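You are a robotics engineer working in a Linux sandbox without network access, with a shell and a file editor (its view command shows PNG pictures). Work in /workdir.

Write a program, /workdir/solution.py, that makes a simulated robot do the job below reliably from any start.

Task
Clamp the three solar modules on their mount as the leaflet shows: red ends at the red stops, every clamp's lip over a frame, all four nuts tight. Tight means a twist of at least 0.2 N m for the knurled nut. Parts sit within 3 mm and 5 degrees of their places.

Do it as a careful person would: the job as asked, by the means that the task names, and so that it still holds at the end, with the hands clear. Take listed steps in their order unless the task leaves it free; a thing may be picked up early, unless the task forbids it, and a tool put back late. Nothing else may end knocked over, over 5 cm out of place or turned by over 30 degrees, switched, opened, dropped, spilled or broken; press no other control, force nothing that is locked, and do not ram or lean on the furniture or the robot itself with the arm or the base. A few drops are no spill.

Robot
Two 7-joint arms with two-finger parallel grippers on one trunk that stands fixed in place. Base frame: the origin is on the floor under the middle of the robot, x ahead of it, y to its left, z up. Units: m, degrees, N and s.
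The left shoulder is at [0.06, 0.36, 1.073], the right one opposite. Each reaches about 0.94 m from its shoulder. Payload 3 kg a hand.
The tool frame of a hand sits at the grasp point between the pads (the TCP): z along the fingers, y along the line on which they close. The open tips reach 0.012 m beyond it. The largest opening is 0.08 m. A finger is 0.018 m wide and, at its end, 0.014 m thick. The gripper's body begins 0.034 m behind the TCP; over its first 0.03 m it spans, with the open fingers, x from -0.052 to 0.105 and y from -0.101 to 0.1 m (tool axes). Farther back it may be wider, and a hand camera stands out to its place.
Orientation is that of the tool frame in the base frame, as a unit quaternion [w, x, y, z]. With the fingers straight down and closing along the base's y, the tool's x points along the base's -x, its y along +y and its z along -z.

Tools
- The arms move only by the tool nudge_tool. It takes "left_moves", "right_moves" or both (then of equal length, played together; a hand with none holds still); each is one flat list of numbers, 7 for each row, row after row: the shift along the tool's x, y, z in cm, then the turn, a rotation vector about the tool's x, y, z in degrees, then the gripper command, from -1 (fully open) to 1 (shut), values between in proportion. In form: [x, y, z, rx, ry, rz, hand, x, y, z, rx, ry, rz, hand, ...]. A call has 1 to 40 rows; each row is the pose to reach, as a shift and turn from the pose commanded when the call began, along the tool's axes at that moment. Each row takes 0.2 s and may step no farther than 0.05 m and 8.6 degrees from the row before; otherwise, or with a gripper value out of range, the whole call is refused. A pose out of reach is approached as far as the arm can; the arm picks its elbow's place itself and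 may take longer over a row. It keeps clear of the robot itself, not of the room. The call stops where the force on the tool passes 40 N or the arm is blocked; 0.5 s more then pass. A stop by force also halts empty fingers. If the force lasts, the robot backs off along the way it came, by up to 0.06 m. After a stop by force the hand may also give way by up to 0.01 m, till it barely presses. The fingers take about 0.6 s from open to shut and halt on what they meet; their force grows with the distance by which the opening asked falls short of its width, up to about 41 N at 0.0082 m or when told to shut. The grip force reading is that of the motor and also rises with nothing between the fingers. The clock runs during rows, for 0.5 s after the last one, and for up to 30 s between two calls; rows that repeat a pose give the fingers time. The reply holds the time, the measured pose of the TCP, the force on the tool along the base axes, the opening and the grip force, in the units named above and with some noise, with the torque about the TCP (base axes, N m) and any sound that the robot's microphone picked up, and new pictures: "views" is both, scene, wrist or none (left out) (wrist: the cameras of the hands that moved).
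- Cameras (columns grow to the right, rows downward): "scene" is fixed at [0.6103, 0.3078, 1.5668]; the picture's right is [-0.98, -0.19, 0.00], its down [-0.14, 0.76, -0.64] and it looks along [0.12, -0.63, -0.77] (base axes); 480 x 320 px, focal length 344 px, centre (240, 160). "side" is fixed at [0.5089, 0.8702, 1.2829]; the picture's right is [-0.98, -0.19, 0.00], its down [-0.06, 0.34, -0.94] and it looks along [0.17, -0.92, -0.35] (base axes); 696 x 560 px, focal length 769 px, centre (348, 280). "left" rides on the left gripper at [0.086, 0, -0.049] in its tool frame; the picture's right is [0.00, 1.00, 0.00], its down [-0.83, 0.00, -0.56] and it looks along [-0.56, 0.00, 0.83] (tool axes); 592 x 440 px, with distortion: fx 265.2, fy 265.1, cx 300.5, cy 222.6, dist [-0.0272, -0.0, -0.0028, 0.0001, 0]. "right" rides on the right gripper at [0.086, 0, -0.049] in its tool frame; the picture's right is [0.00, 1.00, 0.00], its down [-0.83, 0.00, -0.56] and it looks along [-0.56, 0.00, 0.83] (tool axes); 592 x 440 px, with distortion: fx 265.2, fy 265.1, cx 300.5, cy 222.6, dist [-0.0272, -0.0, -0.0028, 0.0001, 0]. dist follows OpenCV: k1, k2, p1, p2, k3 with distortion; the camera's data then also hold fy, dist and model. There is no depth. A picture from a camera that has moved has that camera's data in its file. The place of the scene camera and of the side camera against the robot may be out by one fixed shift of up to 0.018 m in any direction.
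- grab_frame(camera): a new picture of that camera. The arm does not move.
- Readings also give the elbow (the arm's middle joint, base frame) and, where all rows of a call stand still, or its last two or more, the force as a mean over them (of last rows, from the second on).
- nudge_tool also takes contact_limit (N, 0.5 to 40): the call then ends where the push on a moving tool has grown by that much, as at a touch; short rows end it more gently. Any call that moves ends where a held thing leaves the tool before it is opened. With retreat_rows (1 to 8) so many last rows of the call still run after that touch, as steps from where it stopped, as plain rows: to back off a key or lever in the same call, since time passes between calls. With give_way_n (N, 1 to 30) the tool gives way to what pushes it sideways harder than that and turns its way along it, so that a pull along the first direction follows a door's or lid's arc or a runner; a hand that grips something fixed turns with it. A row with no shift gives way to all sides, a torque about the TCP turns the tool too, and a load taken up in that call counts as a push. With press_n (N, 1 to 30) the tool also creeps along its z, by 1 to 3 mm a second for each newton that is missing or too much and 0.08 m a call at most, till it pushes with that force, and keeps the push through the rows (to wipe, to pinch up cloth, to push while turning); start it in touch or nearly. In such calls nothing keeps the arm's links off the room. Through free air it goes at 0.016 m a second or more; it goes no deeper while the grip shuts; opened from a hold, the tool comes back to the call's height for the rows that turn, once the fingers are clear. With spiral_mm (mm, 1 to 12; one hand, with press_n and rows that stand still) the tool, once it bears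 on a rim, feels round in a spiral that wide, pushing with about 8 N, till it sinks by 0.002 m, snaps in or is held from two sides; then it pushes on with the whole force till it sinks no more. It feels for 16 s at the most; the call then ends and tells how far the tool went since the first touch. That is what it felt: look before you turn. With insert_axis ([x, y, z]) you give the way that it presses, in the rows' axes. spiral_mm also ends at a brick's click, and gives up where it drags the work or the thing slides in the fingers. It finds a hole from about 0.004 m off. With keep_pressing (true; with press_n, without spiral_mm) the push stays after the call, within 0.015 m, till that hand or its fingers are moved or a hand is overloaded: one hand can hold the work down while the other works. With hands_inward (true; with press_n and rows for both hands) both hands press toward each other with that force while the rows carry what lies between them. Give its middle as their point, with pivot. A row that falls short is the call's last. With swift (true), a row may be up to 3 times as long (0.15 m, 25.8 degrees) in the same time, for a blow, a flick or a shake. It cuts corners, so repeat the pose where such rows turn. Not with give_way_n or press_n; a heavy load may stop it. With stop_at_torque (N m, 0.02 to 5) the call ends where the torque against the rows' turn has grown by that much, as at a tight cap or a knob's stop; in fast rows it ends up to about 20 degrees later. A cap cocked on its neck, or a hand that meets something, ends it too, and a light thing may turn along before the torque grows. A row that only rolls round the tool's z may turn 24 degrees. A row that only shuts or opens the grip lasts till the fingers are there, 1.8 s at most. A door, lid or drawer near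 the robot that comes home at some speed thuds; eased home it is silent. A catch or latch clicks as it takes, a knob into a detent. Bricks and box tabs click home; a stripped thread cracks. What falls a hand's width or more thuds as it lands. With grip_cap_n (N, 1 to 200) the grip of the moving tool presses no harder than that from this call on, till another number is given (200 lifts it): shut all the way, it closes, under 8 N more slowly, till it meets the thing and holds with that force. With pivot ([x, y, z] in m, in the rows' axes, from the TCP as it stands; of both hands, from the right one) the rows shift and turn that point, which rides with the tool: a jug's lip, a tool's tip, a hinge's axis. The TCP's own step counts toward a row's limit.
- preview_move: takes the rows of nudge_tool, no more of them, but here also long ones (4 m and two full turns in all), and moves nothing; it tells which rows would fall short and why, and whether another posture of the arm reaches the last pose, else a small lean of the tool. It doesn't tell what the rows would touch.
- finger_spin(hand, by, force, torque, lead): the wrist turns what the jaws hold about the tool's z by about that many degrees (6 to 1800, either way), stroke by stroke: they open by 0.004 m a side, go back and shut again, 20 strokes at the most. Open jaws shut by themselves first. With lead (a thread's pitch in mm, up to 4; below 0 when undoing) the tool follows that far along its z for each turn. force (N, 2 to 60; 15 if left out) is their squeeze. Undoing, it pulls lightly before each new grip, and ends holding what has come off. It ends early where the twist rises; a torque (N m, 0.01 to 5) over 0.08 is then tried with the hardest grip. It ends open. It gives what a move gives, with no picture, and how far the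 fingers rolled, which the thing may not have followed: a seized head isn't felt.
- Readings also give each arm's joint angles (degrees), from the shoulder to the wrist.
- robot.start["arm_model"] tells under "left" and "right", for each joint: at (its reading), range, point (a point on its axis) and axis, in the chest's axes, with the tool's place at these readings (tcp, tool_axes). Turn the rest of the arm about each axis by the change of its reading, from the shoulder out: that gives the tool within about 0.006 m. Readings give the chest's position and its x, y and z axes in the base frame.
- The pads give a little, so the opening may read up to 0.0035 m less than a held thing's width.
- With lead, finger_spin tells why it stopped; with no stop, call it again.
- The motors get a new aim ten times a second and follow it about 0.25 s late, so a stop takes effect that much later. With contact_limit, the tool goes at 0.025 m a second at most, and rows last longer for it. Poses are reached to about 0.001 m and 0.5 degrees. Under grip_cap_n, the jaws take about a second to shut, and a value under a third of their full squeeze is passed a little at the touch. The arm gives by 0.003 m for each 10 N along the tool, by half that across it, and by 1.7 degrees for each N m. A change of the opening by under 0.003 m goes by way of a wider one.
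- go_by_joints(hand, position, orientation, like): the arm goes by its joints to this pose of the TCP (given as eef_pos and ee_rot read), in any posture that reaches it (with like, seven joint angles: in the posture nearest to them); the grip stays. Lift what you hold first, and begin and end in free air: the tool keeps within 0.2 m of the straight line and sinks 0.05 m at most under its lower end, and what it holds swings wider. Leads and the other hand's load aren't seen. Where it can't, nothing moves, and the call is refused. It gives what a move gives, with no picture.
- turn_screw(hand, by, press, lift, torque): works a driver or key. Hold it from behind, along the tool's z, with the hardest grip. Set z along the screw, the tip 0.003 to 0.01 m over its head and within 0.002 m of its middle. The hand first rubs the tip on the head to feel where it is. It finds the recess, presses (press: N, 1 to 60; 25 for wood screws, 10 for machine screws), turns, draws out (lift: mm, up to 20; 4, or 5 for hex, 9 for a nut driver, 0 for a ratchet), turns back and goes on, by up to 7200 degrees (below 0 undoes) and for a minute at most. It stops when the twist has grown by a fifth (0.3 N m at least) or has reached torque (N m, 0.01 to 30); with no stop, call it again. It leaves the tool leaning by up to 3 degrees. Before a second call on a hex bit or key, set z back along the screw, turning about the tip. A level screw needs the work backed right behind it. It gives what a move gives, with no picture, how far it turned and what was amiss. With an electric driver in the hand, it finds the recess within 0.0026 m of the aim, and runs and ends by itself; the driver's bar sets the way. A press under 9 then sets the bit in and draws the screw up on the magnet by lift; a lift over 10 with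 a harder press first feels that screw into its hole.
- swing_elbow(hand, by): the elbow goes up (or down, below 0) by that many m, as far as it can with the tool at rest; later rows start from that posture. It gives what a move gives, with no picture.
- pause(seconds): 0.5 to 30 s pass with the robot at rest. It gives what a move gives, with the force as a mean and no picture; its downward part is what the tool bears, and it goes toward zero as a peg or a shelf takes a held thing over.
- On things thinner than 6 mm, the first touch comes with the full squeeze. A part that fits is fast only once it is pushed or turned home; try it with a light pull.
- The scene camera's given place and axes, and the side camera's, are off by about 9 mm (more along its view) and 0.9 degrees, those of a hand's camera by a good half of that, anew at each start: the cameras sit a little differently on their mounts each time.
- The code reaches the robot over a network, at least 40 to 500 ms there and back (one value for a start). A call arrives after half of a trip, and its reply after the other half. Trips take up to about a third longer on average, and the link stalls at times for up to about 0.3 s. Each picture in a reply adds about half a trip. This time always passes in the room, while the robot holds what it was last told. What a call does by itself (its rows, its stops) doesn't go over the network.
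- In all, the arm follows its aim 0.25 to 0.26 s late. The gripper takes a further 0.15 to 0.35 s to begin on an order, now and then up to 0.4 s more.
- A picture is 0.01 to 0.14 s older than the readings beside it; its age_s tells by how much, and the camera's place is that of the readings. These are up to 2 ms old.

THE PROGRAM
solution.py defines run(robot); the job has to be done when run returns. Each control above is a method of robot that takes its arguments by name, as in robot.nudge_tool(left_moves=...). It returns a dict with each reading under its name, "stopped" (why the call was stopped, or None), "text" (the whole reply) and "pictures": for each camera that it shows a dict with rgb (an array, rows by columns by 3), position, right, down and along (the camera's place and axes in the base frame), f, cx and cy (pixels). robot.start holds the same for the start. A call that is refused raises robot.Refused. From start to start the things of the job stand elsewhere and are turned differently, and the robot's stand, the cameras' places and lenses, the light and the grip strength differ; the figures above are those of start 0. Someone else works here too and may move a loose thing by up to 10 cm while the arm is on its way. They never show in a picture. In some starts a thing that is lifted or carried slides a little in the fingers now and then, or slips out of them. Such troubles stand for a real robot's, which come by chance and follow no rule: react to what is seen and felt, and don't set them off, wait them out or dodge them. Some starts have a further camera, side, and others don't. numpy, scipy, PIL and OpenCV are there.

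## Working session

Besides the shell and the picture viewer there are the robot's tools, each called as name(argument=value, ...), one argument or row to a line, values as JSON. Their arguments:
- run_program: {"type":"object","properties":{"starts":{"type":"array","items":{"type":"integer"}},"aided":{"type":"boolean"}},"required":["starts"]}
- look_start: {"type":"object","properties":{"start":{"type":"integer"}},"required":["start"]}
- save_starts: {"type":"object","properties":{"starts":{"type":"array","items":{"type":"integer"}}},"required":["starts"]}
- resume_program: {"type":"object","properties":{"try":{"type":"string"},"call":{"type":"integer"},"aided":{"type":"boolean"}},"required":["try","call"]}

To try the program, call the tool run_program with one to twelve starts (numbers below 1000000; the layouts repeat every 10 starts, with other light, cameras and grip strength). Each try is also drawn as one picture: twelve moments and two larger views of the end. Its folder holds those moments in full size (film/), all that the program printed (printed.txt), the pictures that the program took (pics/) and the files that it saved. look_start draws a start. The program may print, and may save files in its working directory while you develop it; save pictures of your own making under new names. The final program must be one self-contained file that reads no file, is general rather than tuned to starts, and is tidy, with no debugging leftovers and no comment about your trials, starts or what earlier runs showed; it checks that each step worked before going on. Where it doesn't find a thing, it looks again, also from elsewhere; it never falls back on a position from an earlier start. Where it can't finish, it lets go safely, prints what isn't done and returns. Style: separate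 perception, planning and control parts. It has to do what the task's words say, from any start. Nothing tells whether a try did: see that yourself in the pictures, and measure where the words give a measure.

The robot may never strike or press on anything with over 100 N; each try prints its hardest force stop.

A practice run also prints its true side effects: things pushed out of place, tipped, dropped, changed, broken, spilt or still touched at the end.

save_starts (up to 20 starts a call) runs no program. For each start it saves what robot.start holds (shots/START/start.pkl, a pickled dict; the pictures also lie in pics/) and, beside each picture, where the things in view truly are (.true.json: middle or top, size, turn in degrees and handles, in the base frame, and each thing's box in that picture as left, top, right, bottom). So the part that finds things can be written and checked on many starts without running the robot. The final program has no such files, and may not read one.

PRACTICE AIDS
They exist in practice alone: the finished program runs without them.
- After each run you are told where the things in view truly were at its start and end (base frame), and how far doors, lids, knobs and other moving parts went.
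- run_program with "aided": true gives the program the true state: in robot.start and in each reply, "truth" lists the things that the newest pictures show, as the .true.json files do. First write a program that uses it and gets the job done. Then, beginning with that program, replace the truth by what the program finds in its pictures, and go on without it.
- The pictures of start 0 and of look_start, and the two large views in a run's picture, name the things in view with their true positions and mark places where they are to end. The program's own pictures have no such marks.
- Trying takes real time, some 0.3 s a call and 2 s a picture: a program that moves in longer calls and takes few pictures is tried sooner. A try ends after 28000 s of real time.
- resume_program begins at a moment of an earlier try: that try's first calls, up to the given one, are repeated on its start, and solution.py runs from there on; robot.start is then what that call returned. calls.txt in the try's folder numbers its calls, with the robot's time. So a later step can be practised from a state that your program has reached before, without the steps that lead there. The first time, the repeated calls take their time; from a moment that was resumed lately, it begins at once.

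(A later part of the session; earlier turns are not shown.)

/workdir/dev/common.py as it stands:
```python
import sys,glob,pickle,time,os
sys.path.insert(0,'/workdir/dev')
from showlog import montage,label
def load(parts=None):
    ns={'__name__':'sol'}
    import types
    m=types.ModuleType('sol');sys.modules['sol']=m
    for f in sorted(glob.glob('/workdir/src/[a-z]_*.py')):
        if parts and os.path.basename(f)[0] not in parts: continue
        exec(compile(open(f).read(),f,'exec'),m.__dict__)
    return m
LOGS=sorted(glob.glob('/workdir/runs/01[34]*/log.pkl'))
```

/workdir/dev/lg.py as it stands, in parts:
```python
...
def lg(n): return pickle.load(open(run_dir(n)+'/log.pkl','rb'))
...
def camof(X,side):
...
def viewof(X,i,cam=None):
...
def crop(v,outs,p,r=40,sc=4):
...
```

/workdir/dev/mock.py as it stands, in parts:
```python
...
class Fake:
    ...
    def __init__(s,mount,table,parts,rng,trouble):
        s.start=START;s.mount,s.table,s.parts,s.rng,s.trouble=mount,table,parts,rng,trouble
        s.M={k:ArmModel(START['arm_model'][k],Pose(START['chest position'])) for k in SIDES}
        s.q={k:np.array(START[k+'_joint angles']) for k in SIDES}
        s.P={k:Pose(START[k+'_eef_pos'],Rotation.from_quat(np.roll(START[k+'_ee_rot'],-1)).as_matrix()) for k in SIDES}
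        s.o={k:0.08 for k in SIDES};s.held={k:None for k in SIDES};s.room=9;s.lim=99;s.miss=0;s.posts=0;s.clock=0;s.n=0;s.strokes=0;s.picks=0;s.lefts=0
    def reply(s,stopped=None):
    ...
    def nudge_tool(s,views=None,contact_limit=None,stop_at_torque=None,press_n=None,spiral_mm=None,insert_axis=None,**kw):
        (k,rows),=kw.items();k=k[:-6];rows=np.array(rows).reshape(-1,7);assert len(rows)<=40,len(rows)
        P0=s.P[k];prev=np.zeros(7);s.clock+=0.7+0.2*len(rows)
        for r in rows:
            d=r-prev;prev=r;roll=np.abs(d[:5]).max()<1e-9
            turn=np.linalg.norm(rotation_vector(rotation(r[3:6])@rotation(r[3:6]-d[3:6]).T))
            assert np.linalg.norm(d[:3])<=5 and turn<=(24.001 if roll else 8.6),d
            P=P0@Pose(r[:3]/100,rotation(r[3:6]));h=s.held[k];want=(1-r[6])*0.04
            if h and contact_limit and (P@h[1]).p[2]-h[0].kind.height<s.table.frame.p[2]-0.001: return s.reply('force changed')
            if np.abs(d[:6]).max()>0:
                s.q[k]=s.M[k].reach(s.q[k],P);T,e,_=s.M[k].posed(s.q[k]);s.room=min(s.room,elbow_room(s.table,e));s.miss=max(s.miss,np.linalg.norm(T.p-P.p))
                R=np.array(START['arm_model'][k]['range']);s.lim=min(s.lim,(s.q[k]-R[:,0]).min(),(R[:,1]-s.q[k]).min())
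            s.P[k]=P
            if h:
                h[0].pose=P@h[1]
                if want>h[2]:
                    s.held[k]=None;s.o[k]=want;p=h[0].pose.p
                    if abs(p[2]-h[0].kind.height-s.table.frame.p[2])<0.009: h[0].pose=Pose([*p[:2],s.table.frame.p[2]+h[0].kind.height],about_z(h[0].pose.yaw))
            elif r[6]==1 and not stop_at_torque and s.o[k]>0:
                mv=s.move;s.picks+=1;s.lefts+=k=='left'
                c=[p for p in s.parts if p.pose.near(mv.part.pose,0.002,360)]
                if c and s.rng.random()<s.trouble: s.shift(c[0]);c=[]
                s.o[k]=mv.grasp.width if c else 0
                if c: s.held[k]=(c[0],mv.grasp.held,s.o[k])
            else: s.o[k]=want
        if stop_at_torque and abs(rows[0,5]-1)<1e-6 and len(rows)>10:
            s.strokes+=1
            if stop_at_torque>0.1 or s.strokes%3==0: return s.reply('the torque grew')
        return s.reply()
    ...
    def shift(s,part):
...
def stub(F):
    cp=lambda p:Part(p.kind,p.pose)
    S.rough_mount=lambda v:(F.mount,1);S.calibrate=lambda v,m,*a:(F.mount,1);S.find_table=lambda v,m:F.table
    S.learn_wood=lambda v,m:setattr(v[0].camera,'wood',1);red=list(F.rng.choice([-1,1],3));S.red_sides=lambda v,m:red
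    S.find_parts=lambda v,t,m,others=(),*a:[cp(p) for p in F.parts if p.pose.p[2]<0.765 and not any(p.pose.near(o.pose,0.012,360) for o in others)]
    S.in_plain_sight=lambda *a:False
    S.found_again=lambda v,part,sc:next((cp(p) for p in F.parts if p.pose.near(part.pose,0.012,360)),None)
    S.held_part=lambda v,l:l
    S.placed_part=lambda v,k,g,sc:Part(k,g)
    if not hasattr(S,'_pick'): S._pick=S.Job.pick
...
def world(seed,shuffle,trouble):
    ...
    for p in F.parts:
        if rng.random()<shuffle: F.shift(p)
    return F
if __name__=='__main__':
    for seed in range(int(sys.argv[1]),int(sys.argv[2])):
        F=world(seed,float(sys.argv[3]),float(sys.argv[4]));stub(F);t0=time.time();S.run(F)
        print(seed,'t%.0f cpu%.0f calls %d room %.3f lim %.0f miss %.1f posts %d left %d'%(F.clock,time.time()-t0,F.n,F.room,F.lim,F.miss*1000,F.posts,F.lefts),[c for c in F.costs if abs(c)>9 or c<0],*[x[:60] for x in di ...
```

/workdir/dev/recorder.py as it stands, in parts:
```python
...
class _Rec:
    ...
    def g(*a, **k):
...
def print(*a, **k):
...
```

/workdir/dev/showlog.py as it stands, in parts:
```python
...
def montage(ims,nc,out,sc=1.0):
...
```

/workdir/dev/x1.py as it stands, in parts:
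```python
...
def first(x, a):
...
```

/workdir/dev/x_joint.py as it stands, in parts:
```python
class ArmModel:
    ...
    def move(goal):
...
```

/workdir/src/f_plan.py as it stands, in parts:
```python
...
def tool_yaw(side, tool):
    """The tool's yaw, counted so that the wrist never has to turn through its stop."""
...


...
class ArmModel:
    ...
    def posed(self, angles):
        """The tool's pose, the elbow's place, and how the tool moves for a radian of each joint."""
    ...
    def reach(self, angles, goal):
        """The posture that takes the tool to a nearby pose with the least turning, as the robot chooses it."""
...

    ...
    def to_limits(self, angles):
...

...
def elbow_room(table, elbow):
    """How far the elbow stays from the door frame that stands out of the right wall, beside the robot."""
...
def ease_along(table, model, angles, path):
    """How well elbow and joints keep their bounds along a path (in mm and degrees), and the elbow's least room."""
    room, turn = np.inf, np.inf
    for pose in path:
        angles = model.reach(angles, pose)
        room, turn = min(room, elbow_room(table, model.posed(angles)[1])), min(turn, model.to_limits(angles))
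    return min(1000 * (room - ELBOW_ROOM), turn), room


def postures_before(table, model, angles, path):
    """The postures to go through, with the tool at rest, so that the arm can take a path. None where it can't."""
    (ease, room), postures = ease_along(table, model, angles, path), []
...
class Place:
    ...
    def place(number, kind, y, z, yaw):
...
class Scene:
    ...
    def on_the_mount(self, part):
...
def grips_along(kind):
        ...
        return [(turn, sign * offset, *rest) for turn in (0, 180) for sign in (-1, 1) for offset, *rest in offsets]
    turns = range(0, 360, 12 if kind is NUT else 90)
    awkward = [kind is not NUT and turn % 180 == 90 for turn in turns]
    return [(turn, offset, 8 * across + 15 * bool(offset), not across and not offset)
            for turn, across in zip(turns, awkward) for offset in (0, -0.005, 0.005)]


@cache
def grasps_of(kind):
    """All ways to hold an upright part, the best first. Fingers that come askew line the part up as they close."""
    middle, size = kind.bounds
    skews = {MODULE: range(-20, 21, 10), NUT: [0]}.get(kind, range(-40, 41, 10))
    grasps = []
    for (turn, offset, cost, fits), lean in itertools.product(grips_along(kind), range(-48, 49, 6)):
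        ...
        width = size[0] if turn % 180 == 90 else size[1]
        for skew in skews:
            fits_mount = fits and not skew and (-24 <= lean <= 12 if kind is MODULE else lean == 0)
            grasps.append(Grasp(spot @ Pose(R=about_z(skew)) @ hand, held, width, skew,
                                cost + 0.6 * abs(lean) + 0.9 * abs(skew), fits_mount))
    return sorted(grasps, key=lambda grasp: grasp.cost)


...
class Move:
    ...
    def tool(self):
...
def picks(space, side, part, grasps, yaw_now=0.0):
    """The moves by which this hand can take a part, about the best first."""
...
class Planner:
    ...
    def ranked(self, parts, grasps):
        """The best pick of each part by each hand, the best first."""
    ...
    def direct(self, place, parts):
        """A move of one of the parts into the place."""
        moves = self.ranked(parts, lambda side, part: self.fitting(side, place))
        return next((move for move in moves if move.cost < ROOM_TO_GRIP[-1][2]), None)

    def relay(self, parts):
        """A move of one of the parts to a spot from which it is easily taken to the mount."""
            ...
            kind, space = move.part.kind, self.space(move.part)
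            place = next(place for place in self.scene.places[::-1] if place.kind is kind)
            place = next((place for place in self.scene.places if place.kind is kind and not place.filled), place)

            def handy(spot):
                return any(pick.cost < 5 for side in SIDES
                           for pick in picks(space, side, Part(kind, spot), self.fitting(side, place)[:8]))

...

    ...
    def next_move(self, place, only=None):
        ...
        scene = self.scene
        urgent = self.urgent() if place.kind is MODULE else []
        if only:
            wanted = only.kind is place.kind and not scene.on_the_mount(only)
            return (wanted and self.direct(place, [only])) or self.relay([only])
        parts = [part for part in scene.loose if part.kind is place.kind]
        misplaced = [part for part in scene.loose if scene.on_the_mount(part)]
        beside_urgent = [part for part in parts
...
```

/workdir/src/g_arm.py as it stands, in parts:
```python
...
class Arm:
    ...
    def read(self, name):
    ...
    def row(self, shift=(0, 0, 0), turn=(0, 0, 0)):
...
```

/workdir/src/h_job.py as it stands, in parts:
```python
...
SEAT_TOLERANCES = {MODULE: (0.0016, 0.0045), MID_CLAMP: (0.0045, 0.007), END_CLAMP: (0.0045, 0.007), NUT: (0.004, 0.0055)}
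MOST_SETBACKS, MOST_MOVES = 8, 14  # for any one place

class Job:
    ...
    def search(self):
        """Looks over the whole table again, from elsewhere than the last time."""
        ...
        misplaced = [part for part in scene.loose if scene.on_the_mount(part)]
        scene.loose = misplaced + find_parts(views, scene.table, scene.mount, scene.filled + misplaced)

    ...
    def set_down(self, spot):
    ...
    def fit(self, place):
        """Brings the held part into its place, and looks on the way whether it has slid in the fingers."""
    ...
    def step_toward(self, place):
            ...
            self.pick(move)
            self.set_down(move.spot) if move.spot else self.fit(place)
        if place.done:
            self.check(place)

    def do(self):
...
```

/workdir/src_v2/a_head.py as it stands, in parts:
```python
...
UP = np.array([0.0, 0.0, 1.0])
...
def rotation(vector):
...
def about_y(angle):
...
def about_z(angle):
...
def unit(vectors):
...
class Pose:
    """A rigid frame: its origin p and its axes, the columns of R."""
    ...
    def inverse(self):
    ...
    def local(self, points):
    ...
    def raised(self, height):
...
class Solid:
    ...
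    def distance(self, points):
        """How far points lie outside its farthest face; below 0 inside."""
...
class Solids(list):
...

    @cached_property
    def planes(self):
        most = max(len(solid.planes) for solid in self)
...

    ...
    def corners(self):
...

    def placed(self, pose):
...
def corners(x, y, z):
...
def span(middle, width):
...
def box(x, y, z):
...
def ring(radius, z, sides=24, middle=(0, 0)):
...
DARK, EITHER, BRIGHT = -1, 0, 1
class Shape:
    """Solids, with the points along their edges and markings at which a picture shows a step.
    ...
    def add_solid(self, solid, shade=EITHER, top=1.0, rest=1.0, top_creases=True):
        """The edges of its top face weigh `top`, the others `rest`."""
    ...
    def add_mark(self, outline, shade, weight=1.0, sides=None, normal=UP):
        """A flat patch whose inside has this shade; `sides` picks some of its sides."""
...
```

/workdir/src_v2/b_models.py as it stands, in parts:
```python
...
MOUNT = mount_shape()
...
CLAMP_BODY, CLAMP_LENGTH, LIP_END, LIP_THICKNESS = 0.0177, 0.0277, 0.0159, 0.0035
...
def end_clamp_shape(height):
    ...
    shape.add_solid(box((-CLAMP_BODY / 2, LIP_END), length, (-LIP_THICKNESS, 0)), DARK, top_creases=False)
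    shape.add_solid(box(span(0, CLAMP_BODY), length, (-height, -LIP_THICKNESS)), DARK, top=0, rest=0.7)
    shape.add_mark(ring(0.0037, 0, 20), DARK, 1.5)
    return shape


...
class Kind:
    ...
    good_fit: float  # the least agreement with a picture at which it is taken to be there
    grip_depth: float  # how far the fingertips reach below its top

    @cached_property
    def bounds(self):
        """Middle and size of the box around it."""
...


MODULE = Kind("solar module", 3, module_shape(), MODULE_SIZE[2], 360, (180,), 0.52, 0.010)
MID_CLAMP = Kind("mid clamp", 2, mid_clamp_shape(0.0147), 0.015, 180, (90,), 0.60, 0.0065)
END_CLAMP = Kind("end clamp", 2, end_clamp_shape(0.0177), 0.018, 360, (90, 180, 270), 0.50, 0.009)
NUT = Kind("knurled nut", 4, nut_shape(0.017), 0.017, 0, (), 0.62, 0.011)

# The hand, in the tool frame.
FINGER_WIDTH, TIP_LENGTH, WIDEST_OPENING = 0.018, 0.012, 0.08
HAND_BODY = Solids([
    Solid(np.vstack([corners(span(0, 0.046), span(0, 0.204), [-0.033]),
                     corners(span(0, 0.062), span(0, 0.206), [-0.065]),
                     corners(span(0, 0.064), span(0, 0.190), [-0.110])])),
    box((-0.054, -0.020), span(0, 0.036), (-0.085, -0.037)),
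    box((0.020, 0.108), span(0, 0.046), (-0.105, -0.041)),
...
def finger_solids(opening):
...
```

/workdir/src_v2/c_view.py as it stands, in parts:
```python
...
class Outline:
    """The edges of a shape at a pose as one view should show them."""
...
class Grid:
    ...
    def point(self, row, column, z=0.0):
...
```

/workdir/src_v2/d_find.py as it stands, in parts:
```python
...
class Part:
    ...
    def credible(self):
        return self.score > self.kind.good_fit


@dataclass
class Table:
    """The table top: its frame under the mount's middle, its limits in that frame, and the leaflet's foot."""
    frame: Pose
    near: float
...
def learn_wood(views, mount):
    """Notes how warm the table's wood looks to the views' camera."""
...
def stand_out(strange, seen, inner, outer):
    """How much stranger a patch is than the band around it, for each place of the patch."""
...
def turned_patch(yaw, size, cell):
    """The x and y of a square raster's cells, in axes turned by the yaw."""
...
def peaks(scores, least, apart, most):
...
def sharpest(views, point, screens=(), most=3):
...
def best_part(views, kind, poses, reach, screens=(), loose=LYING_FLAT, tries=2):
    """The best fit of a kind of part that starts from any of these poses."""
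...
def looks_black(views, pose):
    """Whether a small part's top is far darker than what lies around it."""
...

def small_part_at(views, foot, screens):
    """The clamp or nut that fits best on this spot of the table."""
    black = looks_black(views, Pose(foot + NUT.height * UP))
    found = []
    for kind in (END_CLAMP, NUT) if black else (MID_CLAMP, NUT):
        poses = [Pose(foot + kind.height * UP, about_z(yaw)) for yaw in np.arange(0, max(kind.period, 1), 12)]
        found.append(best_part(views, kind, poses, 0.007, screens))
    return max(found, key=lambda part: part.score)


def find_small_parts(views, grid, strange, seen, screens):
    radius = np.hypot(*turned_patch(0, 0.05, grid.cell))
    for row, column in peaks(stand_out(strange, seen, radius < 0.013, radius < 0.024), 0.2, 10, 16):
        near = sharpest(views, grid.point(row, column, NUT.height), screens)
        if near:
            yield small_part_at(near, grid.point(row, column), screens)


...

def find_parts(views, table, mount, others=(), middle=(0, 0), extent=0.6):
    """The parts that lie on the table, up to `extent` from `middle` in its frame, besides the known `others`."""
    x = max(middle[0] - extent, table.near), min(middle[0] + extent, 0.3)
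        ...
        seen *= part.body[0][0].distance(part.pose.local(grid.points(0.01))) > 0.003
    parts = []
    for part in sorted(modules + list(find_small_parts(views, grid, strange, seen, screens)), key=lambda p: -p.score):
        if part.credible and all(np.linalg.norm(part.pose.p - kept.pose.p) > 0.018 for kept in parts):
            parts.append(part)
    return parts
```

View /tmp/a.png

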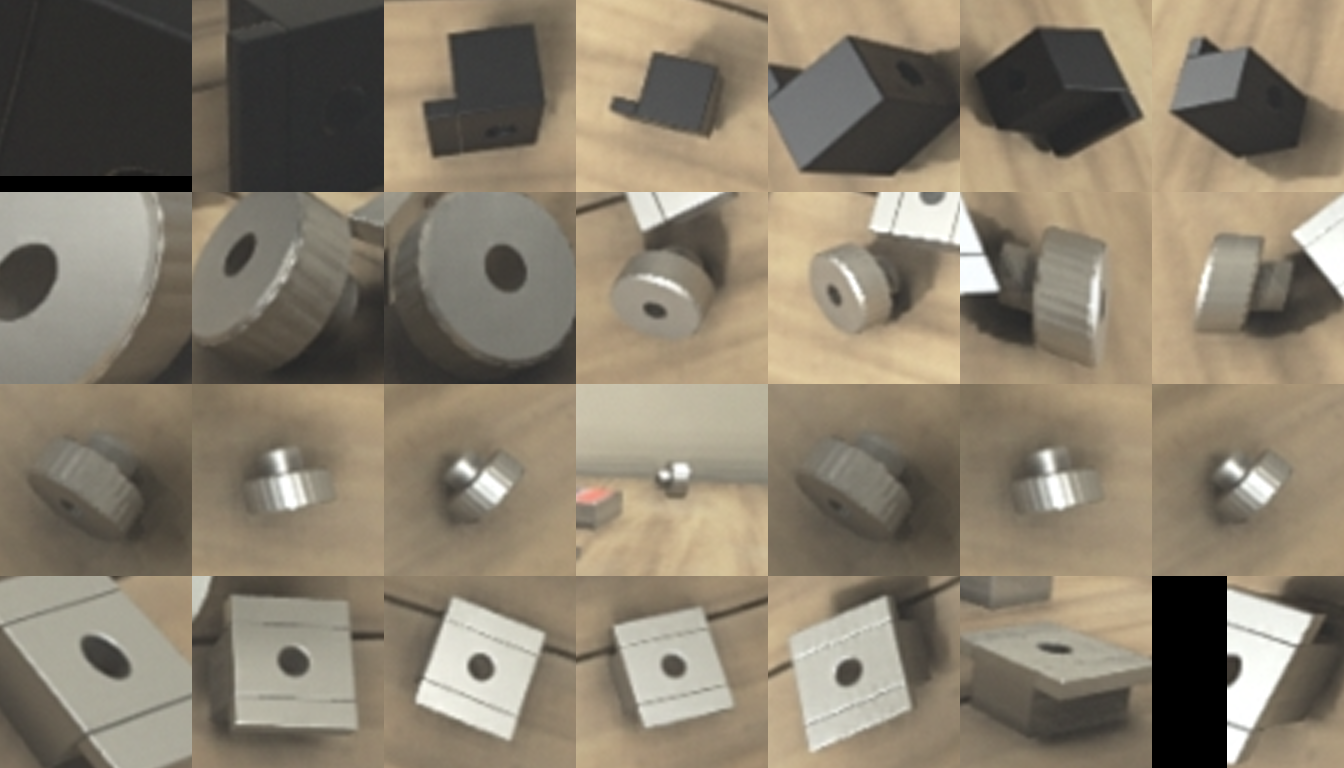

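```bash
cd /workdir; cat > dev/ed.py <<'E'
def sub(f,a,b):
    f='/workdir/src/'+f+'.py'
    s=open(f).read(); assert s.count(a)==1,(f,a,s.count(a)); open(f,'w').write(s.replace(a,b))
E
cd dev; python - <<'E'
from ed import sub
sub('a_head','''    @cached_property
    def table(self):''','''    def drop_seams(self):
        """Takes out the edges along which two of its solids meet."""
        def covered(row):
            beside = row[:3] + 0.0003 * np.outer([1, -1], row[6:9] - row[9:12]) - 0.0001 * unit(row[6:9] + row[9:12])
            return sum(solid.distance(beside).min() < 0 for solid in self.solids) > (row[19] > 0)

        self.rows = [row for row in self.rows if not covered(row)]

    @cached_property
    def table(self):''')
sub('b_models','''    grip_depth: float  # how far the fingertips reach below its top
''','''    grip_depth: float  # how far the fingertips reach below its top
    tilt: float = 0  # how far it has tipped over, about its y
''')
sub('b_models','''
# The hand, in the tool frame.''','''

def toppled(kind, turn, tilt, period=360, grip_depth=None):
    """A kind of part as it lies once it has tipped over about its y, or with a `turn` of 90 about its x."""
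    axes = about_y(tilt) @ about_z(turn)
    points = kind.shape.solids.corners.reshape(-1, 3) @ axes.T
    low, high = points.min(0), points.max(0)
    frame = Pose(-np.r_[(low + high)[:2] / 2, high[2]], axes)
    shape = Shape(0.0015)
    for solid in kind.shape.solids.placed(frame):
        shape.add_solid(solid, DARK if kind is END_CLAMP else EITHER, top_creases=False)
    shape.drop_seams()
    for z, outward in ((0, UP), (-kind.height, -UP)):
        shape.add_mark(frame.place(ring(0.0035, z, 20)), DARK, 1.5, normal=axes @ outward)
    height = high[2] - low[2]
    return Kind(kind.name, kind.count, shape, height, period, (), 0.5, grip_depth or min(height - 0.003, 0.021), tilt)


TOPPLED = {
    NUT: [toppled(NUT, 0, 49), toppled(NUT, 0, 90), toppled(NUT, 0, 180, 0)],
    MID_CLAMP: [toppled(MID_CLAMP, 0, 58), toppled(MID_CLAMP, 90, 90), toppled(MID_CLAMP, 90, 180, 180, 0.0095)],
    END_CLAMP: [toppled(END_CLAMP, *lie) for lie in ((0, 64), (0, -90), (0, 180), (90, 90), (90, -90))]}

# The hand, in the tool frame.''')
E
cat > t_top.py <<'E'
from lg import *
def setup(n):
    X=lg(n);L=X['log'];w=X['world'];M=Pose(w[0],w[1]);T=Table(M.raised(-0.03),w[2],w[3],w[4],Pose(w[5],w[6]))
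    cam=camof(X,'right');idx=[i for i,(kw,rep) in enumerate(L) if i and 'right' in rep['pictures']]
    learn_wood([viewof(X,i,cam) for i in idx[:9]],M)
    return X,L,M,T,cam,idx
ALL=[k for u in TOPPLED for k in (u,*TOPPLED[u])]
def nm(k): return k.name[:3]+'%d'%k.tilt+('x' if k.tilt and abs(k.bounds[1][1]-0.0277)>0.001 and k.name!=NUT.name else '')
def allfits(vs,foot,screens):
    out=[]
    for k in ALL:
        poses=[Pose(foot+k.height*UP,about_z(y)) for y in np.arange(0,max(k.period,1),12)]
        out.append(best_part(vs,k,poses,0.007,screens))
    return sorted(out,key=lambda p:-p.score)
if __name__=='__main__':
    ims=[]
    for n,a,b in ((104,155,173),(104,173,191),(112,208,235),(115,253,280)):
        X,L,M,T,cam,idx=setup(n);ii=[i for i in idx if a<=i<b][:9];vs=[viewof(X,i,cam) for i in ii];sc=[(MOUNT.solids,M)]
        tr={tuple(t['centre']):t for i in ii for t in L[i][1]['truth'] if t['name'] in [k.name for k in ALL] and t['centre'][2]<0.765}
        for t in tr.values():
            foot=np.array([*t['centre'][:2],T.frame.p[2]]);near=sharpest(vs,foot+0.017*UP,sc);t0=time.time()
            F=allfits(near,foot,sc)
            print(n,t['name'],t['tilt'],' '.join('%s %.2f'%(nm(p.kind),p.score) for p in F[:5]),'%.1fs'%(time.time()-t0))
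            if t['tilt']>5: ims+=[crop(v,[Outline(v,F[0].kind.shape,F[0].pose,sc)],F[0].middle,28,3) for v in near]
    montage(ims,6,'/tmp/a.png')
E
python t_top.py
```

```text
104 mid clamp 0 mid0 0.89 mid180x 0.60 knu49 0.55 knu0 0.53 knu180 0.49 4.7s
104 mid clamp 0 mid0 0.89 mid180x 0.54 knu49 0.52 knu0 0.51 knu180 0.47 3.0s
104 end clamp 90 end-90x 0.76 end90x 0.60 mid90x 0.47 end-90 0.47 knu90 0.41 3.9s
104 knurled nut 0 knu0 0.87 knu180 0.52 knu90 0.51 knu49 0.51 mid180x 0.43 3.5s
104 knurled nut 90 knu90 0.57 mid58 0.40 knu49 0.36 mid0 0.33 mid90x 0.33 2.1s
104 knurled nut 49 knu49 0.74 knu0 0.45 end64 0.41 knu90 0.37 knu180 0.35 3.0s
104 mid clamp 0 mid0 0.93 knu0 0.53 knu49 0.49 knu180 0.48 mid58 0.42 3.2s
104 mid clamp 0 mid0 0.86 mid180x 0.55 knu49 0.53 knu180 0.50 knu0 0.49 4.4s
104 end clamp 90 end-90x 0.81 mid90x 0.50 end90x 0.48 knu90 0.35 end-90 0.35 3.9s
104 knurled nut 0 knu0 0.87 knu49 0.51 knu180 0.51 mid180x 0.43 end180 0.37 3.6s
104 knurled nut 90 knu90 0.55 knu49 0.38 mid58 0.37 knu0 0.32 knu180 0.29 2.8s
104 knurled nut 49 knu49 0.69 knu90 0.40 end64 0.38 mid58 0.36 knu0 0.33 4.2s
112 knurled nut 0 knu0 0.86 knu180 0.49 knu49 0.47 mid0 0.33 mid58 0.29 4.5s
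112 knurled nut 0 knu0 0.91 knu180 0.52 knu49 0.43 knu90 0.41 end180 0.39 3.3s
112 knurled nut 0 knu0 0.91 knu180 0.48 knu90 0.39 knu49 0.39 end180 0.37 3.1s
112 knurled nut 48 knu49 0.70 knu0 0.48 knu90 0.38 mid58 0.37 knu180 0.35 4.2s
115 end clamp 180 end180 0.67 mid180x 0.55 end0 0.47 mid58 0.28 end64 0.28 5.4s
115 knurled nut 0 knu0 0.86 knu180 0.51 knu49 0.45 knu90 0.42 end180 0.39 3.2s
115 knurled nut 0 knu0 0.84 knu49 0.55 knu180 0.53 knu90 0.47 end180 0.43 4.0s
115 knurled nut 0 knu0 0.88 knu180 0.62 knu49 0.45 mid58 0.45 end64 0.44 3.7s
115 knurled nut 0 knu0 0.83 knu180 0.48 knu49 0.45 knu90 0.44 mid180x 0.42 4.3s
```

View /tmp/a.png

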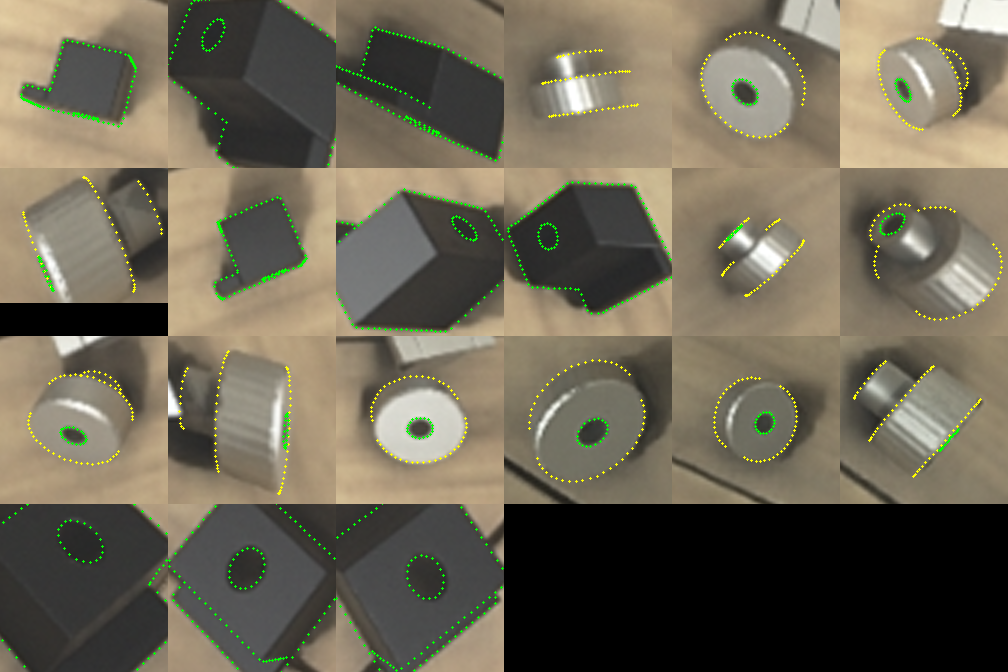

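```bash
cd /workdir/dev; python - <<'E'
from ed import sub
sub('a_head','''            beside = row[:3] + 0.0003 * np.outer([1, -1], row[6:9] - row[9:12]) - 0.0001 * unit(row[6:9] + row[9:12])
            return sum(solid.distance(beside).min() < 0 for solid in self.solids) > (row[19] > 0)
''','''            beside = row[:3] + 0.0003 * np.outer([1, -1], row[6:9] - row[9:12])
            return any(solid.distance(beside).min() < -1e-5 for solid in self.solids)
''')
E
python t_top.py | grep -v " 0 "; cat > t_false.py <<'E'
from t_top import *
import sys
for d in sorted(sum([glob.glob('../runs/%s*'%a) for a in sys.argv[1:]],[])):
    X,L,M,T,cam,idx=setup(d);ii=idx[:10];vs=[viewof(X,i,cam) for i in ii]
    tr={tuple(t['centre']):t for i in ii for t in L[i][1]['truth'] if t['name'] in [k.name for k in ALL+[MODULE]]}
    S.Part.credible=property(lambda p:p.score>0.42)
    P=find_parts(vs,T,M);o={}
    for p in P:
        t=min(tr.values(),key=lambda t:np.linalg.norm(t['centre']-p.middle))
        ok=np.linalg.norm(t['centre']-p.middle)<0.006 and t['name']==p.kind.name
        o.setdefault(p.kind.name[:3] if ok else 'FALSE',[]).append('%.2f'%p.score if ok else '%s %.2f'%(p.kind.name[:3],p.score))
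    print(d[-3:],len(tr),*['%s: %s'%(k,' '.join(v)) for k,v in sorted(o.items(),key=lambda x:x[0].lower()=='false')],flush=True)
E
python t_false.py 015 022
```

```text
104 end clamp 90 end-90x 0.76 end90x 0.60 mid90x 0.47 end-90 0.47 knu90 0.39 4.2s
104 knurled nut 90 knu90 0.51 mid58 0.40 knu49 0.40 knu180 0.35 mid0 0.33 2.1s
104 knurled nut 49 knu49 0.74 knu0 0.45 end64 0.41 knu90 0.38 knu180 0.34 2.9s
104 end clamp 90 end-90x 0.81 mid90x 0.50 end90x 0.48 end-90 0.35 knu90 0.35 3.4s
104 knurled nut 90 knu90 0.43 knu49 0.38 mid58 0.37 knu0 0.32 knu180 0.31 2.5s
104 knurled nut 49 knu49 0.70 knu90 0.38 end64 0.38 mid58 0.36 knu0 0.33 2.9s
112 knurled nut 48 knu49 0.69 knu0 0.48 knu90 0.37 mid58 0.37 knu180 0.34 3.7s
115 end clamp 180 end180 0.67 mid180x 0.55 end0 0.47 mid58 0.28 end64 0.28 3.8s
100 11 mid: 0.92 0.91 knu: 0.91 0.88 0.81 0.80 sol: 0.80 0.76 0.74 end: 0.74 0.74
101 11 knu: 0.87 0.81 0.81 0.76 mid: 0.86 0.85 sol: 0.81 0.79 0.76 end: 0.75 0.71
102 11 mid: 0.88 0.86 knu: 0.87 0.85 0.82 0.81 sol: 0.85 0.83 0.75 end: 0.62 0.60 FALSE: mid 0.43
103 11 mid: 0.92 0.87 knu: 0.92 0.87 0.86 0.84 sol: 0.88 0.87 0.81 end: 0.82 0.73 FALSE: mid 0.46
104 11 knu: 0.91 0.91 0.88 0.85 mid: 0.90 0.85 sol: 0.88 0.82 0.81 end: 0.78 0.67 FALSE: knu 0.51 mid 0.43
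105 11 mid: 0.91 0.82 knu: 0.90 0.87 0.85 0.81 sol: 0.83 0.79 0.67 end: 0.62 0.58
106 11 knu: 0.90 0.87 0.84 0.83 mid: 0.88 0.85 sol: 0.81 0.77 0.75 end: 0.73 0.69
107 11 mid: 0.92 0.88 sol: 0.90 0.89 0.82 knu: 0.89 0.88 0.88 0.87 end: 0.78 0.73
108 11 knu: 0.93 0.89 0.87 0.87 mid: 0.91 0.85 sol: 0.87 0.80 0.77 end: 0.72 0.68
109 11 knu: 0.89 0.87 0.86 0.83 mid: 0.87 0.83 sol: 0.86 0.81 0.72 end: 0.77 0.74
110 11 knu: 0.94 0.91 0.88 0.84 mid: 0.94 0.90 sol: 0.89 0.87 0.81 end: 0.79 0.76
111 11 mid: 0.90 0.87 sol: 0.90 0.86 0.86 knu: 0.87 0.85 0.84 0.82 end: 0.78 0.73
112 11 sol: 0.93 0.90 0.86 knu: 0.91 0.90 0.89 0.87 mid: 0.89 0.88 end: 0.69 0.66
113 11 mid: 0.93 0.91 knu: 0.92 0.86 0.86 0.83 sol: 0.87 0.84 0.82 end: 0.79 0.76
114 11 knu: 0.90 0.90 0.87 0.87 mid: 0.90 0.86 sol: 0.87 0.84 0.81 end: 0.79 0.69 FALSE: knu 0.52
115 11 sol: 0.91 0.86 0.77 mid: 0.91 0.83 knu: 0.89 0.89 0.86 0.85 end: 0.71 0.63
116 11 knu: 0.94 0.92 0.86 0.86 mid: 0.87 0.85 sol: 0.82 0.82 0.81 end: 0.74 0.74
117 11 sol: 0.92 0.88 0.82 knu: 0.91 0.87 0.86 0.86 mid: 0.90 0.88 end: 0.81 0.75
118 11 knu: 0.90 0.86 0.85 0.84 mid: 0.90 0.83 sol: 0.82 0.74 0.71 end: 0.70 0.63
119 11 knu: 0.92 0.89 0.89 0.89 sol: 0.92 0.88 0.86 mid: 0.87 0.86 end: 0.81 0.75
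120 11 knu: 0.93 0.92 0.84 0.84 mid: 0.91 sol: 0.89 0.87 0.79 end: 0.76 0.75 FALSE: mid 0.45
121 11 mid: 0.89 0.86 knu: 0.89 0.85 0.85 0.82 sol: 0.86 0.84 0.83 end: 0.78 0.71
122 11 knu: 0.92 0.91 0.87 0.86 sol: 0.91 0.90 0.84 mid: 0.89 0.88 end: 0.69 0.69
123 11 mid: 0.92 0.89 knu: 0.89 0.82 0.79 0.77 sol: 0.79 0.77 0.74 end: 0.76 0.69
```

```bash
cd /workdir/dev; python - <<'E'
from ed import sub
sub('b_models','(), 0.5, grip_depth or','(), 0.42, grip_depth or')
sub('b_models','''    shape.add_solid(box(span(0, CLAMP_BODY), length, (-height, -LIP_THICKNESS)), DARK, top=0, rest=0.7)
''','''    shape.add_solid(box(span(0, CLAMP_BODY), length, (-height, -LIP_THICKNESS)), DARK, top=0, rest=0.7)
    shape.drop_seams()
''')
sub('d_find','''        return self.score > self.kind.good_fit

''','''        return self.score > self.kind.good_fit

    @property
    def sure(self):
        return self.score > 0.72

''')
sub('d_find','''def small_part_at(views, foot, screens):
    """The clamp or nut that fits best on this spot of the table."""
    black = looks_black(views, Pose(foot + NUT.height * UP))
    found = []
    for kind in (END_CLAMP, NUT) if black else (MID_CLAMP, NUT):
        poses = [Pose(foot + kind.height * UP, about_z(yaw)) for yaw in np.arange(0, max(kind.period, 1), 12)]
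        found.append(best_part(views, kind, poses, 0.007, screens))
    return max(found, key=lambda part: part.score)


def find_small_parts(views, grid, strange, seen, screens):
    radius = np.hypot(*turned_patch(0, 0.05, grid.cell))
    for row, column in peaks(stand_out(strange, seen, radius < 0.013, radius < 0.024), 0.2, 10, 16):
        near = sharpest(views, grid.point(row, column, NUT.height), screens)
        if near:
            yield small_part_at(near, grid.point(row, column), screens)
''','''def small_part_at(views, foot, kinds, screens):
    """The part of any of these kinds that fits best on a spot of the table."""
    found = []
    for kind in kinds:
        poses = [Pose(foot + kind.height * UP, about_z(yaw)) for yaw in np.arange(0, max(kind.period, 1), 12)]
        found.append(best_part(views, kind, poses, 0.007, screens))
    return max(found, key=lambda part: part.score)


def all_there(kind, parts):
    return sum(part.kind.name == kind.name for part in parts) >= kind.count


def find_small_parts(views, grid, strange, seen, screens, others, any_lie):
    radius = np.hypot(*turned_patch(0, 0.05, grid.cell))
    found, doubtful = [], []
    for row, column in peaks(stand_out(strange, seen, radius < 0.013, radius < 0.024), 0.2, 10, 16):
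        foot, top = grid.point(row, column), grid.point(row, column, NUT.height)
        near = sharpest(views, top, screens)
        if near:
            clamp = END_CLAMP if looks_black(near, Pose(top)) else MID_CLAMP
            found.append(small_part_at(near, foot, (clamp, NUT), screens))
            doubtful += [(near, foot)] * (not found[-1].sure)
    known = [*others, *(part for part in found if part.sure)]
    lies = [lie for kind in TOPPLED if any_lie and not all_there(kind, known) for lie in TOPPLED[kind]]
    return found + [small_part_at(near, foot, lies, screens) for near, foot in doubtful if lies]
''')
sub('d_find','''def find_parts(views, table, mount, others=(), middle=(0, 0), extent=0.6):
    """The parts that lie on the table, up to `extent` from `middle` in its frame, besides the known `others`."""''',
'''def find_parts(views, table, mount, others=(), middle=(0, 0), extent=0.6, any_lie=False):
    """The parts that lie on the table, up to `extent` from `middle` in its frame, besides the known `others`.

    With `any_lie` they may have tipped over. A doubtful find counts only while one of its kind is missing.
    """''')
sub('d_find','''    parts = []
    for part in sorted(modules + list(find_small_parts(views, grid, strange, seen, screens)), key=lambda p: -p.score):
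        if part.credible and all(np.linalg.norm(part.pose.p - kept.pose.p) > 0.018 for kept in parts):
            parts.append(part)
''','''    found, parts = modules + find_small_parts(views, grid, strange, seen, screens, others, any_lie), []
    for part in sorted(found, key=lambda part: -part.score):
        alone = all(np.linalg.norm(part.middle - kept.middle) > 0.018 for kept in parts)
        if alone and (part.sure or (part.credible and not all_there(part.kind, [*others, *parts]))):
            parts.append(part)
''')
sub('f_plan','''    turns = range(0, 360, 12 if kind is NUT else 90)
    awkward = [kind is not NUT and turn % 180 == 90 for turn in turns]
    return [(turn, offset, 8 * across + 15 * bool(offset), not across and not offset)
            for turn, across in zip(turns, awkward) for offset in (0, -0.005, 0.005)]

''','''    turns = range(0, 360, 90 if kind.period else 12)
    awkward = [bool(kind.period) and turn % 180 == 90 for turn in turns]
    return [(turn, offset, 8 * across + 15 * bool(offset), not (across or offset or kind.tilt))
            for turn, across in zip(turns, awkward) for offset in (0, -0.005, 0.005)]


def righting(kind, tool, width):
    """How a toppled part held so is put down: turned toward upright as far as the hand then clears the table.

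    Gives the frame, in the tool's, that goes flat on the table in the part's stead, and the tilt that is left.
    """
    points = np.vstack([solid.corners for solid in kind.shape.solids] + list(tool.place(finger_solids(width).corners)))
    angles = np.arange(-90, 91, 3)
    turns = rotation(np.outer(angles, tool.R[:, 1]))
    tilts = np.degrees(np.arccos(np.clip(turns[:, 2] @ about_y(kind.tilt)[:, 2], -1, 1)))
    feet = (turns[:, 2] @ points.T).min(1)
    room = (turns[:, 2] @ tool.place(HAND_BODY.corners).reshape(-1, 3).T).min(1) - feet
    best = np.argmin(np.where(room > 0.007, tilts + 0.01 * np.abs(angles), np.inf))
    x, y, _ = turns[best] @ kind.bounds[0]
    return (Pose(R=turns[best]) @ tool).inverse() @ Pose([x, y, feet[best] + kind.height]), tilts[best]

''')
sub('f_plan','''    """All ways to hold an upright part, the best first. Fingers that come askew line the part up as they close."""
    middle, size = kind.bounds
    skews = {MODULE: range(-20, 21, 10), NUT: [0]}.get(kind, range(-40, 41, 10))
''','''    """All ways to hold a part, the best first. Fingers that come askew line the part up as they close."""
    middle = kind.bounds[0]
    size = np.ptp(np.vstack([solid.corners for solid in kind.shape.solids
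                             if solid.corners[:, 2].max() > -kind.grip_depth]), axis=0)
    most_skew = {MODULE: 20, MID_CLAMP: 40, END_CLAMP: 40}.get(kind, 0)
''')
sub('f_plan','''        for skew in skews:
''','''        if kind.tilt:
            held, tilt = righting(kind, spot @ hand, width)
            cost += 2 * tilt
        for skew in range(-most_skew, most_skew + 1, 10):
''')
sub('f_plan','cost + 0.6 * abs(lean) + 0.9 * abs(skew)','cost + 0.6 * max(abs(lean), 180 - held.tilt) + 0.9 * abs(skew)')
sub('f_plan','''        moves = self.ranked(parts, lambda side, part: self.fitting(side, place))
''','''        upright = [part for part in parts if part.kind is place.kind and not self.scene.on_the_mount(part)]
        moves = self.ranked(upright, lambda side, part: self.fitting(side, place))
''')
sub('f_plan','''            place = next(place for place in self.scene.places[::-1] if place.kind is kind)
            place = next((place for place in self.scene.places if place.kind is kind and not place.filled), place)
''','''            place = min((place for place in self.scene.places if place.kind.name == kind.name), key=lambda p: p.filled)
''')
sub('f_plan','picks(space, side, Part(kind, spot), self','picks(space, side, Part(place.kind, spot), self')
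sub('f_plan','''        urgent = self.urgent() if place.kind is MODULE else []
        if only:
            wanted = only.kind is place.kind and not scene.on_the_mount(only)
            return (wanted and self.direct(place, [only])) or self.relay([only])
        parts = [part for part in scene.loose if part.kind is place.kind]
''','''        if only:
            return self.direct(place, [only]) or self.relay([only])
        urgent = self.urgent() if place.kind is MODULE else []
        parts = [part for part in scene.loose if part.kind.name == place.kind.name]
''')
sub('f_plan','''    """How well elbow and joints keep their bounds along a path (in mm and degrees), and the elbow's least room."""
    room, turn = np.inf, np.inf
    for pose in path:
        angles = model.reach(angles, pose)
        room, turn = min(room, elbow_room(table, model.posed(angles)[1])), min(turn, model.to_limits(angles))
''','''    """How well elbow and joints keep their bounds along a path (in mm and degrees), and the elbow's least room.

    The forearm is not to roll fast, as it does near a singular posture.
    """
    room, turn = np.inf, np.inf
    for pose in path:
        roll, angles = angles[4], model.reach(angles, pose)
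        room = min(room, elbow_room(table, model.posed(angles)[1]))
        turn = min(turn, model.to_limits(angles), 3 * (13 - abs(angles[4] - roll)))
''')
sub('h_job','scene.filled + misplaced)','scene.filled + misplaced, any_lie=True)')
sub('h_job','''            self.set_down(move.spot) if move.spot else self.fit(place)
''','''            self.set_down(move.spot) if move.spot else self.fit(place)
            if move.part.kind.tilt:
                self.search()
''')
s=open('mock.py').read()
s=s.replace('''                    if abs(p[2]-h[0].kind.height''','''                    if h[0].kind.tilt:
                        T=P@h[3];R=T.R@about_y(h[0].kind.tilt);t=Pose(R=R).tilt;u=KN[h[0].kind.name];s.tips.append((h[0].kind.tilt,round(t)))
                        h[0].kind=u if t<31 else min(TOPPLED[u],key=lambda k:abs(abs(k.tilt)-t))
                        h[0].pose=Pose([*p[:2],s.table.frame.p[2]+h[0].kind.height],about_z(T.yaw if h[0].kind.tilt*h[3].R[1,1] else 0))
                    elif abs(p[2]-h[0].kind.height''')
s=s.replace("s.held[k]=(c[0],mv.grasp.held,s.o[k])","s.held[k]=(c[0],mv.grasp.held,s.o[k],mv.grasp.tool.inverse())").replace("s.lefts=0","s.lefts=0;s.tips=[]")
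s=s.replace("others=(),*a:[cp(p) for p in F.parts if p.pose.p[2]<0.765","others=(),*a,**k:[cp(p) for p in F.parts if p.pose.p[2]-p.kind.height<0.75")
s=s.replace('''        if rng.random()<shuffle: F.shift(p)
''','''        if rng.random()<shuffle: F.shift(p)
        if p.kind in TOPPLED and len(sys.argv)>5 and rng.random()<float(sys.argv[5]):
            p.kind=TOPPLED[p.kind][rng.integers(len(TOPPLED[p.kind]))];p.pose=Pose([*p.pose.p[:2],F.table.frame.p[2]+p.kind.height],about_z(rng.uniform(0,360)))
''').replace("[c for c in F.costs if abs(c)>9 or c<0],","[c for c in F.costs if abs(c)>9 or c<0],F.tips or '',")
open('mock.py','w').write(s)
E
python - <<'E'
from t_top import *
for k in ALL:
    t0=time.time();g=grasps_of(k);print(nm(k),len(g),'%.1fs'%(time.time()-t0),[(round(x.cost),round(180-x.tool.tilt),round(180-x.held.tilt),round(x.width*1000,1)) for x in g[:4]])
E
(python mock.py 0 5 0 0 0.35 > m_a.txt 2>&1 & python mock.py 5 10 0 0 0.35 > m_b.txt 2>&1; wait); cat m_a.txt m_b.txt
```

```text
knu0 1260 0.5s [(0, 0, 0, np.float64(25.0)), (0, 0, 0, np.float64(25.0)), (0, 0, 0, np.float64(25.0)), (0, 0, 0, np.float64(25.0))]
knu49 156 0.4s [(16, 24, 24, np.float64(25.0)), (16, 24, 24, np.float64(25.0)), (20, 30, 18, np.float64(25.0)), (20, 18, 30, np.float64(25.0))]
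knu90 156 0.4s [(65, 48, 24, np.float64(25.0)), (73, 42, 24, np.float64(25.0)), (74, 48, 27, np.float64(25.0)), (77, 24, 39, np.float64(25.0))]
knu180 1170 3.2s [(239, 48, 27, np.float64(25.0)), (239, 48, 27, np.float64(25.0)), (239, 48, 27, np.float64(25.0)), (239, 48, 27, np.float64(25.0))]
mid0 1512 0.1s [(0, 0, 0, np.float64(27.7)), (0, 0, 0, np.float64(27.7)), (4, 6, 6, np.float64(27.7)), (4, 6, 6, np.float64(27.7))]
mid58 168 0.5s [(20, 30, 27, np.float64(27.7)), (22, 24, 33, np.float64(27.7)), (24, 36, 21, np.float64(27.7)), (25, 18, 39, np.float64(27.7))]
mid90x 168 0.5s [(61, 30, 42, np.float64(31.8)), (65, 48, 24, np.float64(31.8)), (72, 30, 45, np.float64(31.8)), (73, 24, 42, np.float64(31.8))]
mid180x 156 0.5s [(239, 48, 27, np.float64(17.7)), (239, 48, 27, np.float64(17.7)), (247, 48, 27, np.float64(27.7)), (247, 48, 27, np.float64(27.7))]
end0 1512 0.1s [(0, 0, 0, np.float64(27.7)), (0, 0, 0, np.float64(27.7)), (4, 6, 6, np.float64(27.7)), (4, 6, 6, np.float64(27.7))]
end64 156 0.4s [(25, 24, 39, np.float64(27.7)), (27, 42, 21, np.float64(27.7)), (30, 36, 24, np.float64(27.7)), (31, 48, 15, np.float64(27.7))]
end-90 156 0.4s [(65, 48, 24, np.float64(27.7)), (73, 24, 42, np.float64(27.7)), (73, 42, 24, np.float64(27.7)), (74, 48, 27, np.float64(27.7))]
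end180 156 0.4s [(239, 48, 27, np.float64(27.7)), (239, 48, 27, np.float64(27.7)), (247, 48, 27, np.float64(24.8)), (247, 48, 27, np.float64(24.8))]
end90x 168 0.4s [(61, 30, 42, np.float64(24.8)), (65, 48, 24, np.float64(24.8)), (67, 42, 27, np.float64(24.8)), (72, 30, 45, np.float64(24.8))]
end-90x 168 0.4s [(61, 30, 42, np.float64(24.8)), (65, 48, 24, np.float64(24.8)), (67, 42, 27, np.float64(24.8)), (72, 30, 45, np.float64(24.8))]
0 t862 cpu26 calls 395 room 0.171 lim -8 miss 0.0 posts 10 left 0 [-61, 36, -249, -73, -16] [(49, 10), (180, 111), (-90, 24), (49, 1)]
1 t933 cpu34 calls 425 room 0.176 lim -7 miss 0.0 posts 9 left 1 [-61, -16, -25, -83, -247, -73] [(64, 1), (90, 27), (180, 111), (90, 24)]
2 t953 cpu49 calls 463 room 0.175 lim 11 miss 0.0 posts 11 left 1 [-29, -249, -73] [(180, 111), (90, 24)] Setback: no knurled nut was found within reach. Stopping: gave up on knurled nut 4. Not done: knurled nut 4 is not in place.
3 t931 cpu53 calls 433 room 0.177 lim -5 miss 0.0 posts 9 left 0 [10, -22, -67, -21, -20, -247, -73] [(58, 1), (90, 21), (49, 1), (180, 111), (90, 24)]
4 t1136 cpu67 calls 528 room 0.180 lim -2 miss 0.0 posts 12 left 0 [-25, -252, -100, -31, -124, -60, -67, -255, -73] [(90, 90), (90, 39), (58, 1), (90, 51), (58, 19), (90, 21), (180, 111), (-90, 24)]
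5 t919 cpu34 calls 421 room 0.177 lim 6 miss 0.0 posts 17 left 1 [-35, -82, -16, -249, -73] [(-90, 27), (49, 1), (180, 111), (90, 24)]
6 t691 cpu33 calls 339 room 0.176 lim 17 miss 0.0 posts 4 left 1 [-40, -19, -22] [(58, 1)] Setback: no end clamp was found within reach. Stopping: gave up on end clamp 1. Not done: end clamp 1 is not in place; knurled nut 2 is not 
7 t929 cpu51 calls 450 room 0.187 lim -17 miss 0.0 posts 8 left 0 [-18, -67, -16] [(-90, 21), (49, 1)] Setback: no knurled nut was found within reach. Stopping: gave up on knurled nut 4. Not done: knurled nut 4 is not in place.
8 t1115 cpu46 calls 520 room 0.177 lim -10 miss 0.0 posts 16 left 0 [-115, -51, -249, -73, -16, -73, -247, -73] [(90, 42), (58, 10), (180, 111), (-90, 24), (49, 1), (90, 24), (180, 111), (90, 24)]
9 t783 cpu81 calls 359 room 0.173 lim -2 miss 0.0 posts 11 left 0 [-35, -91, -42, -83] [(49, 1), (90, 27)]
```

```bash
cd /workdir/dev; python - <<'E'
s=open('mock.py').read()
s=s.replace("s.lim=min(s.lim,(s.q[k]-R[:,0]).min(),(R[:,1]-s.q[k]).min())","""sl=np.minimum(s.q[k]-R[:,0],R[:,1]-s.q[k])
                if sl.min()<s.lim: s.lim=sl.min();s.where='%s j%d=%.0f at %s yaw %.0f lean %.0f'%(k[0],sl.argmin()+1,s.q[k][sl.argmin()],P.p.round(2),tool_yaw(k,P),np.degrees(np.arcsin((about_z(-tool_yaw(k,P))@P.R)[0,2])))""")
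s=s.replace("for seed in range(int(sys.argv[1]),int(sys.argv[2])):","for seed in (eval(sys.argv[1]) if ',' in sys.argv[1] else range(int(sys.argv[1]),int(sys.argv[2]))):")
s=s.replace("F.tips or '',","F.tips or '',F.where if F.lim<3 else '',")
s=s.replace("and 'Done' not in x],flush=True)","and 'Done' not in x and 'Not done' not in x and 'gave up' not in x],*[(p.kind.name[:3],p.kind.tilt,F.mount.local(p.middle)[:2].round(3).tolist(),round(p.pose.yaw)) for p in F.parts if p.pose.p[2]-p.kind.height<0.75 and any(p.kind.name in x and 'gave up' in x for x in F.said)],flush=True)")
open('mock.py','w').write(s)
E
sed -i 's/^MOST_SETBACKS, MOST_MOVES = 8, 14/MOST_SETBACKS, MOST_MOVES = 8, 14/' ../src/h_job.py
(python mock.py 0,1,2,3,4,6 0 0 0 0.35 > m_a.txt 2>&1 & python mock.py 7,8,9, 0 0 0 0.35 > m_b.txt 2>&1; python mock.py 11,18,19,20,21,22,33,35,37,60,61,69,10,30,50 0 0.5 0.1 >> m_b.txt;  wait); cat m_a.txt m_b.txt | sed 's/calls [0-9]* //; s/miss 0.0 //; s/was found within reach//; s/Setback: //'
```

```text
Still running in the background as job /tmp/bash_jobs.1000/2197a4d0f989 (pid 5871).
```

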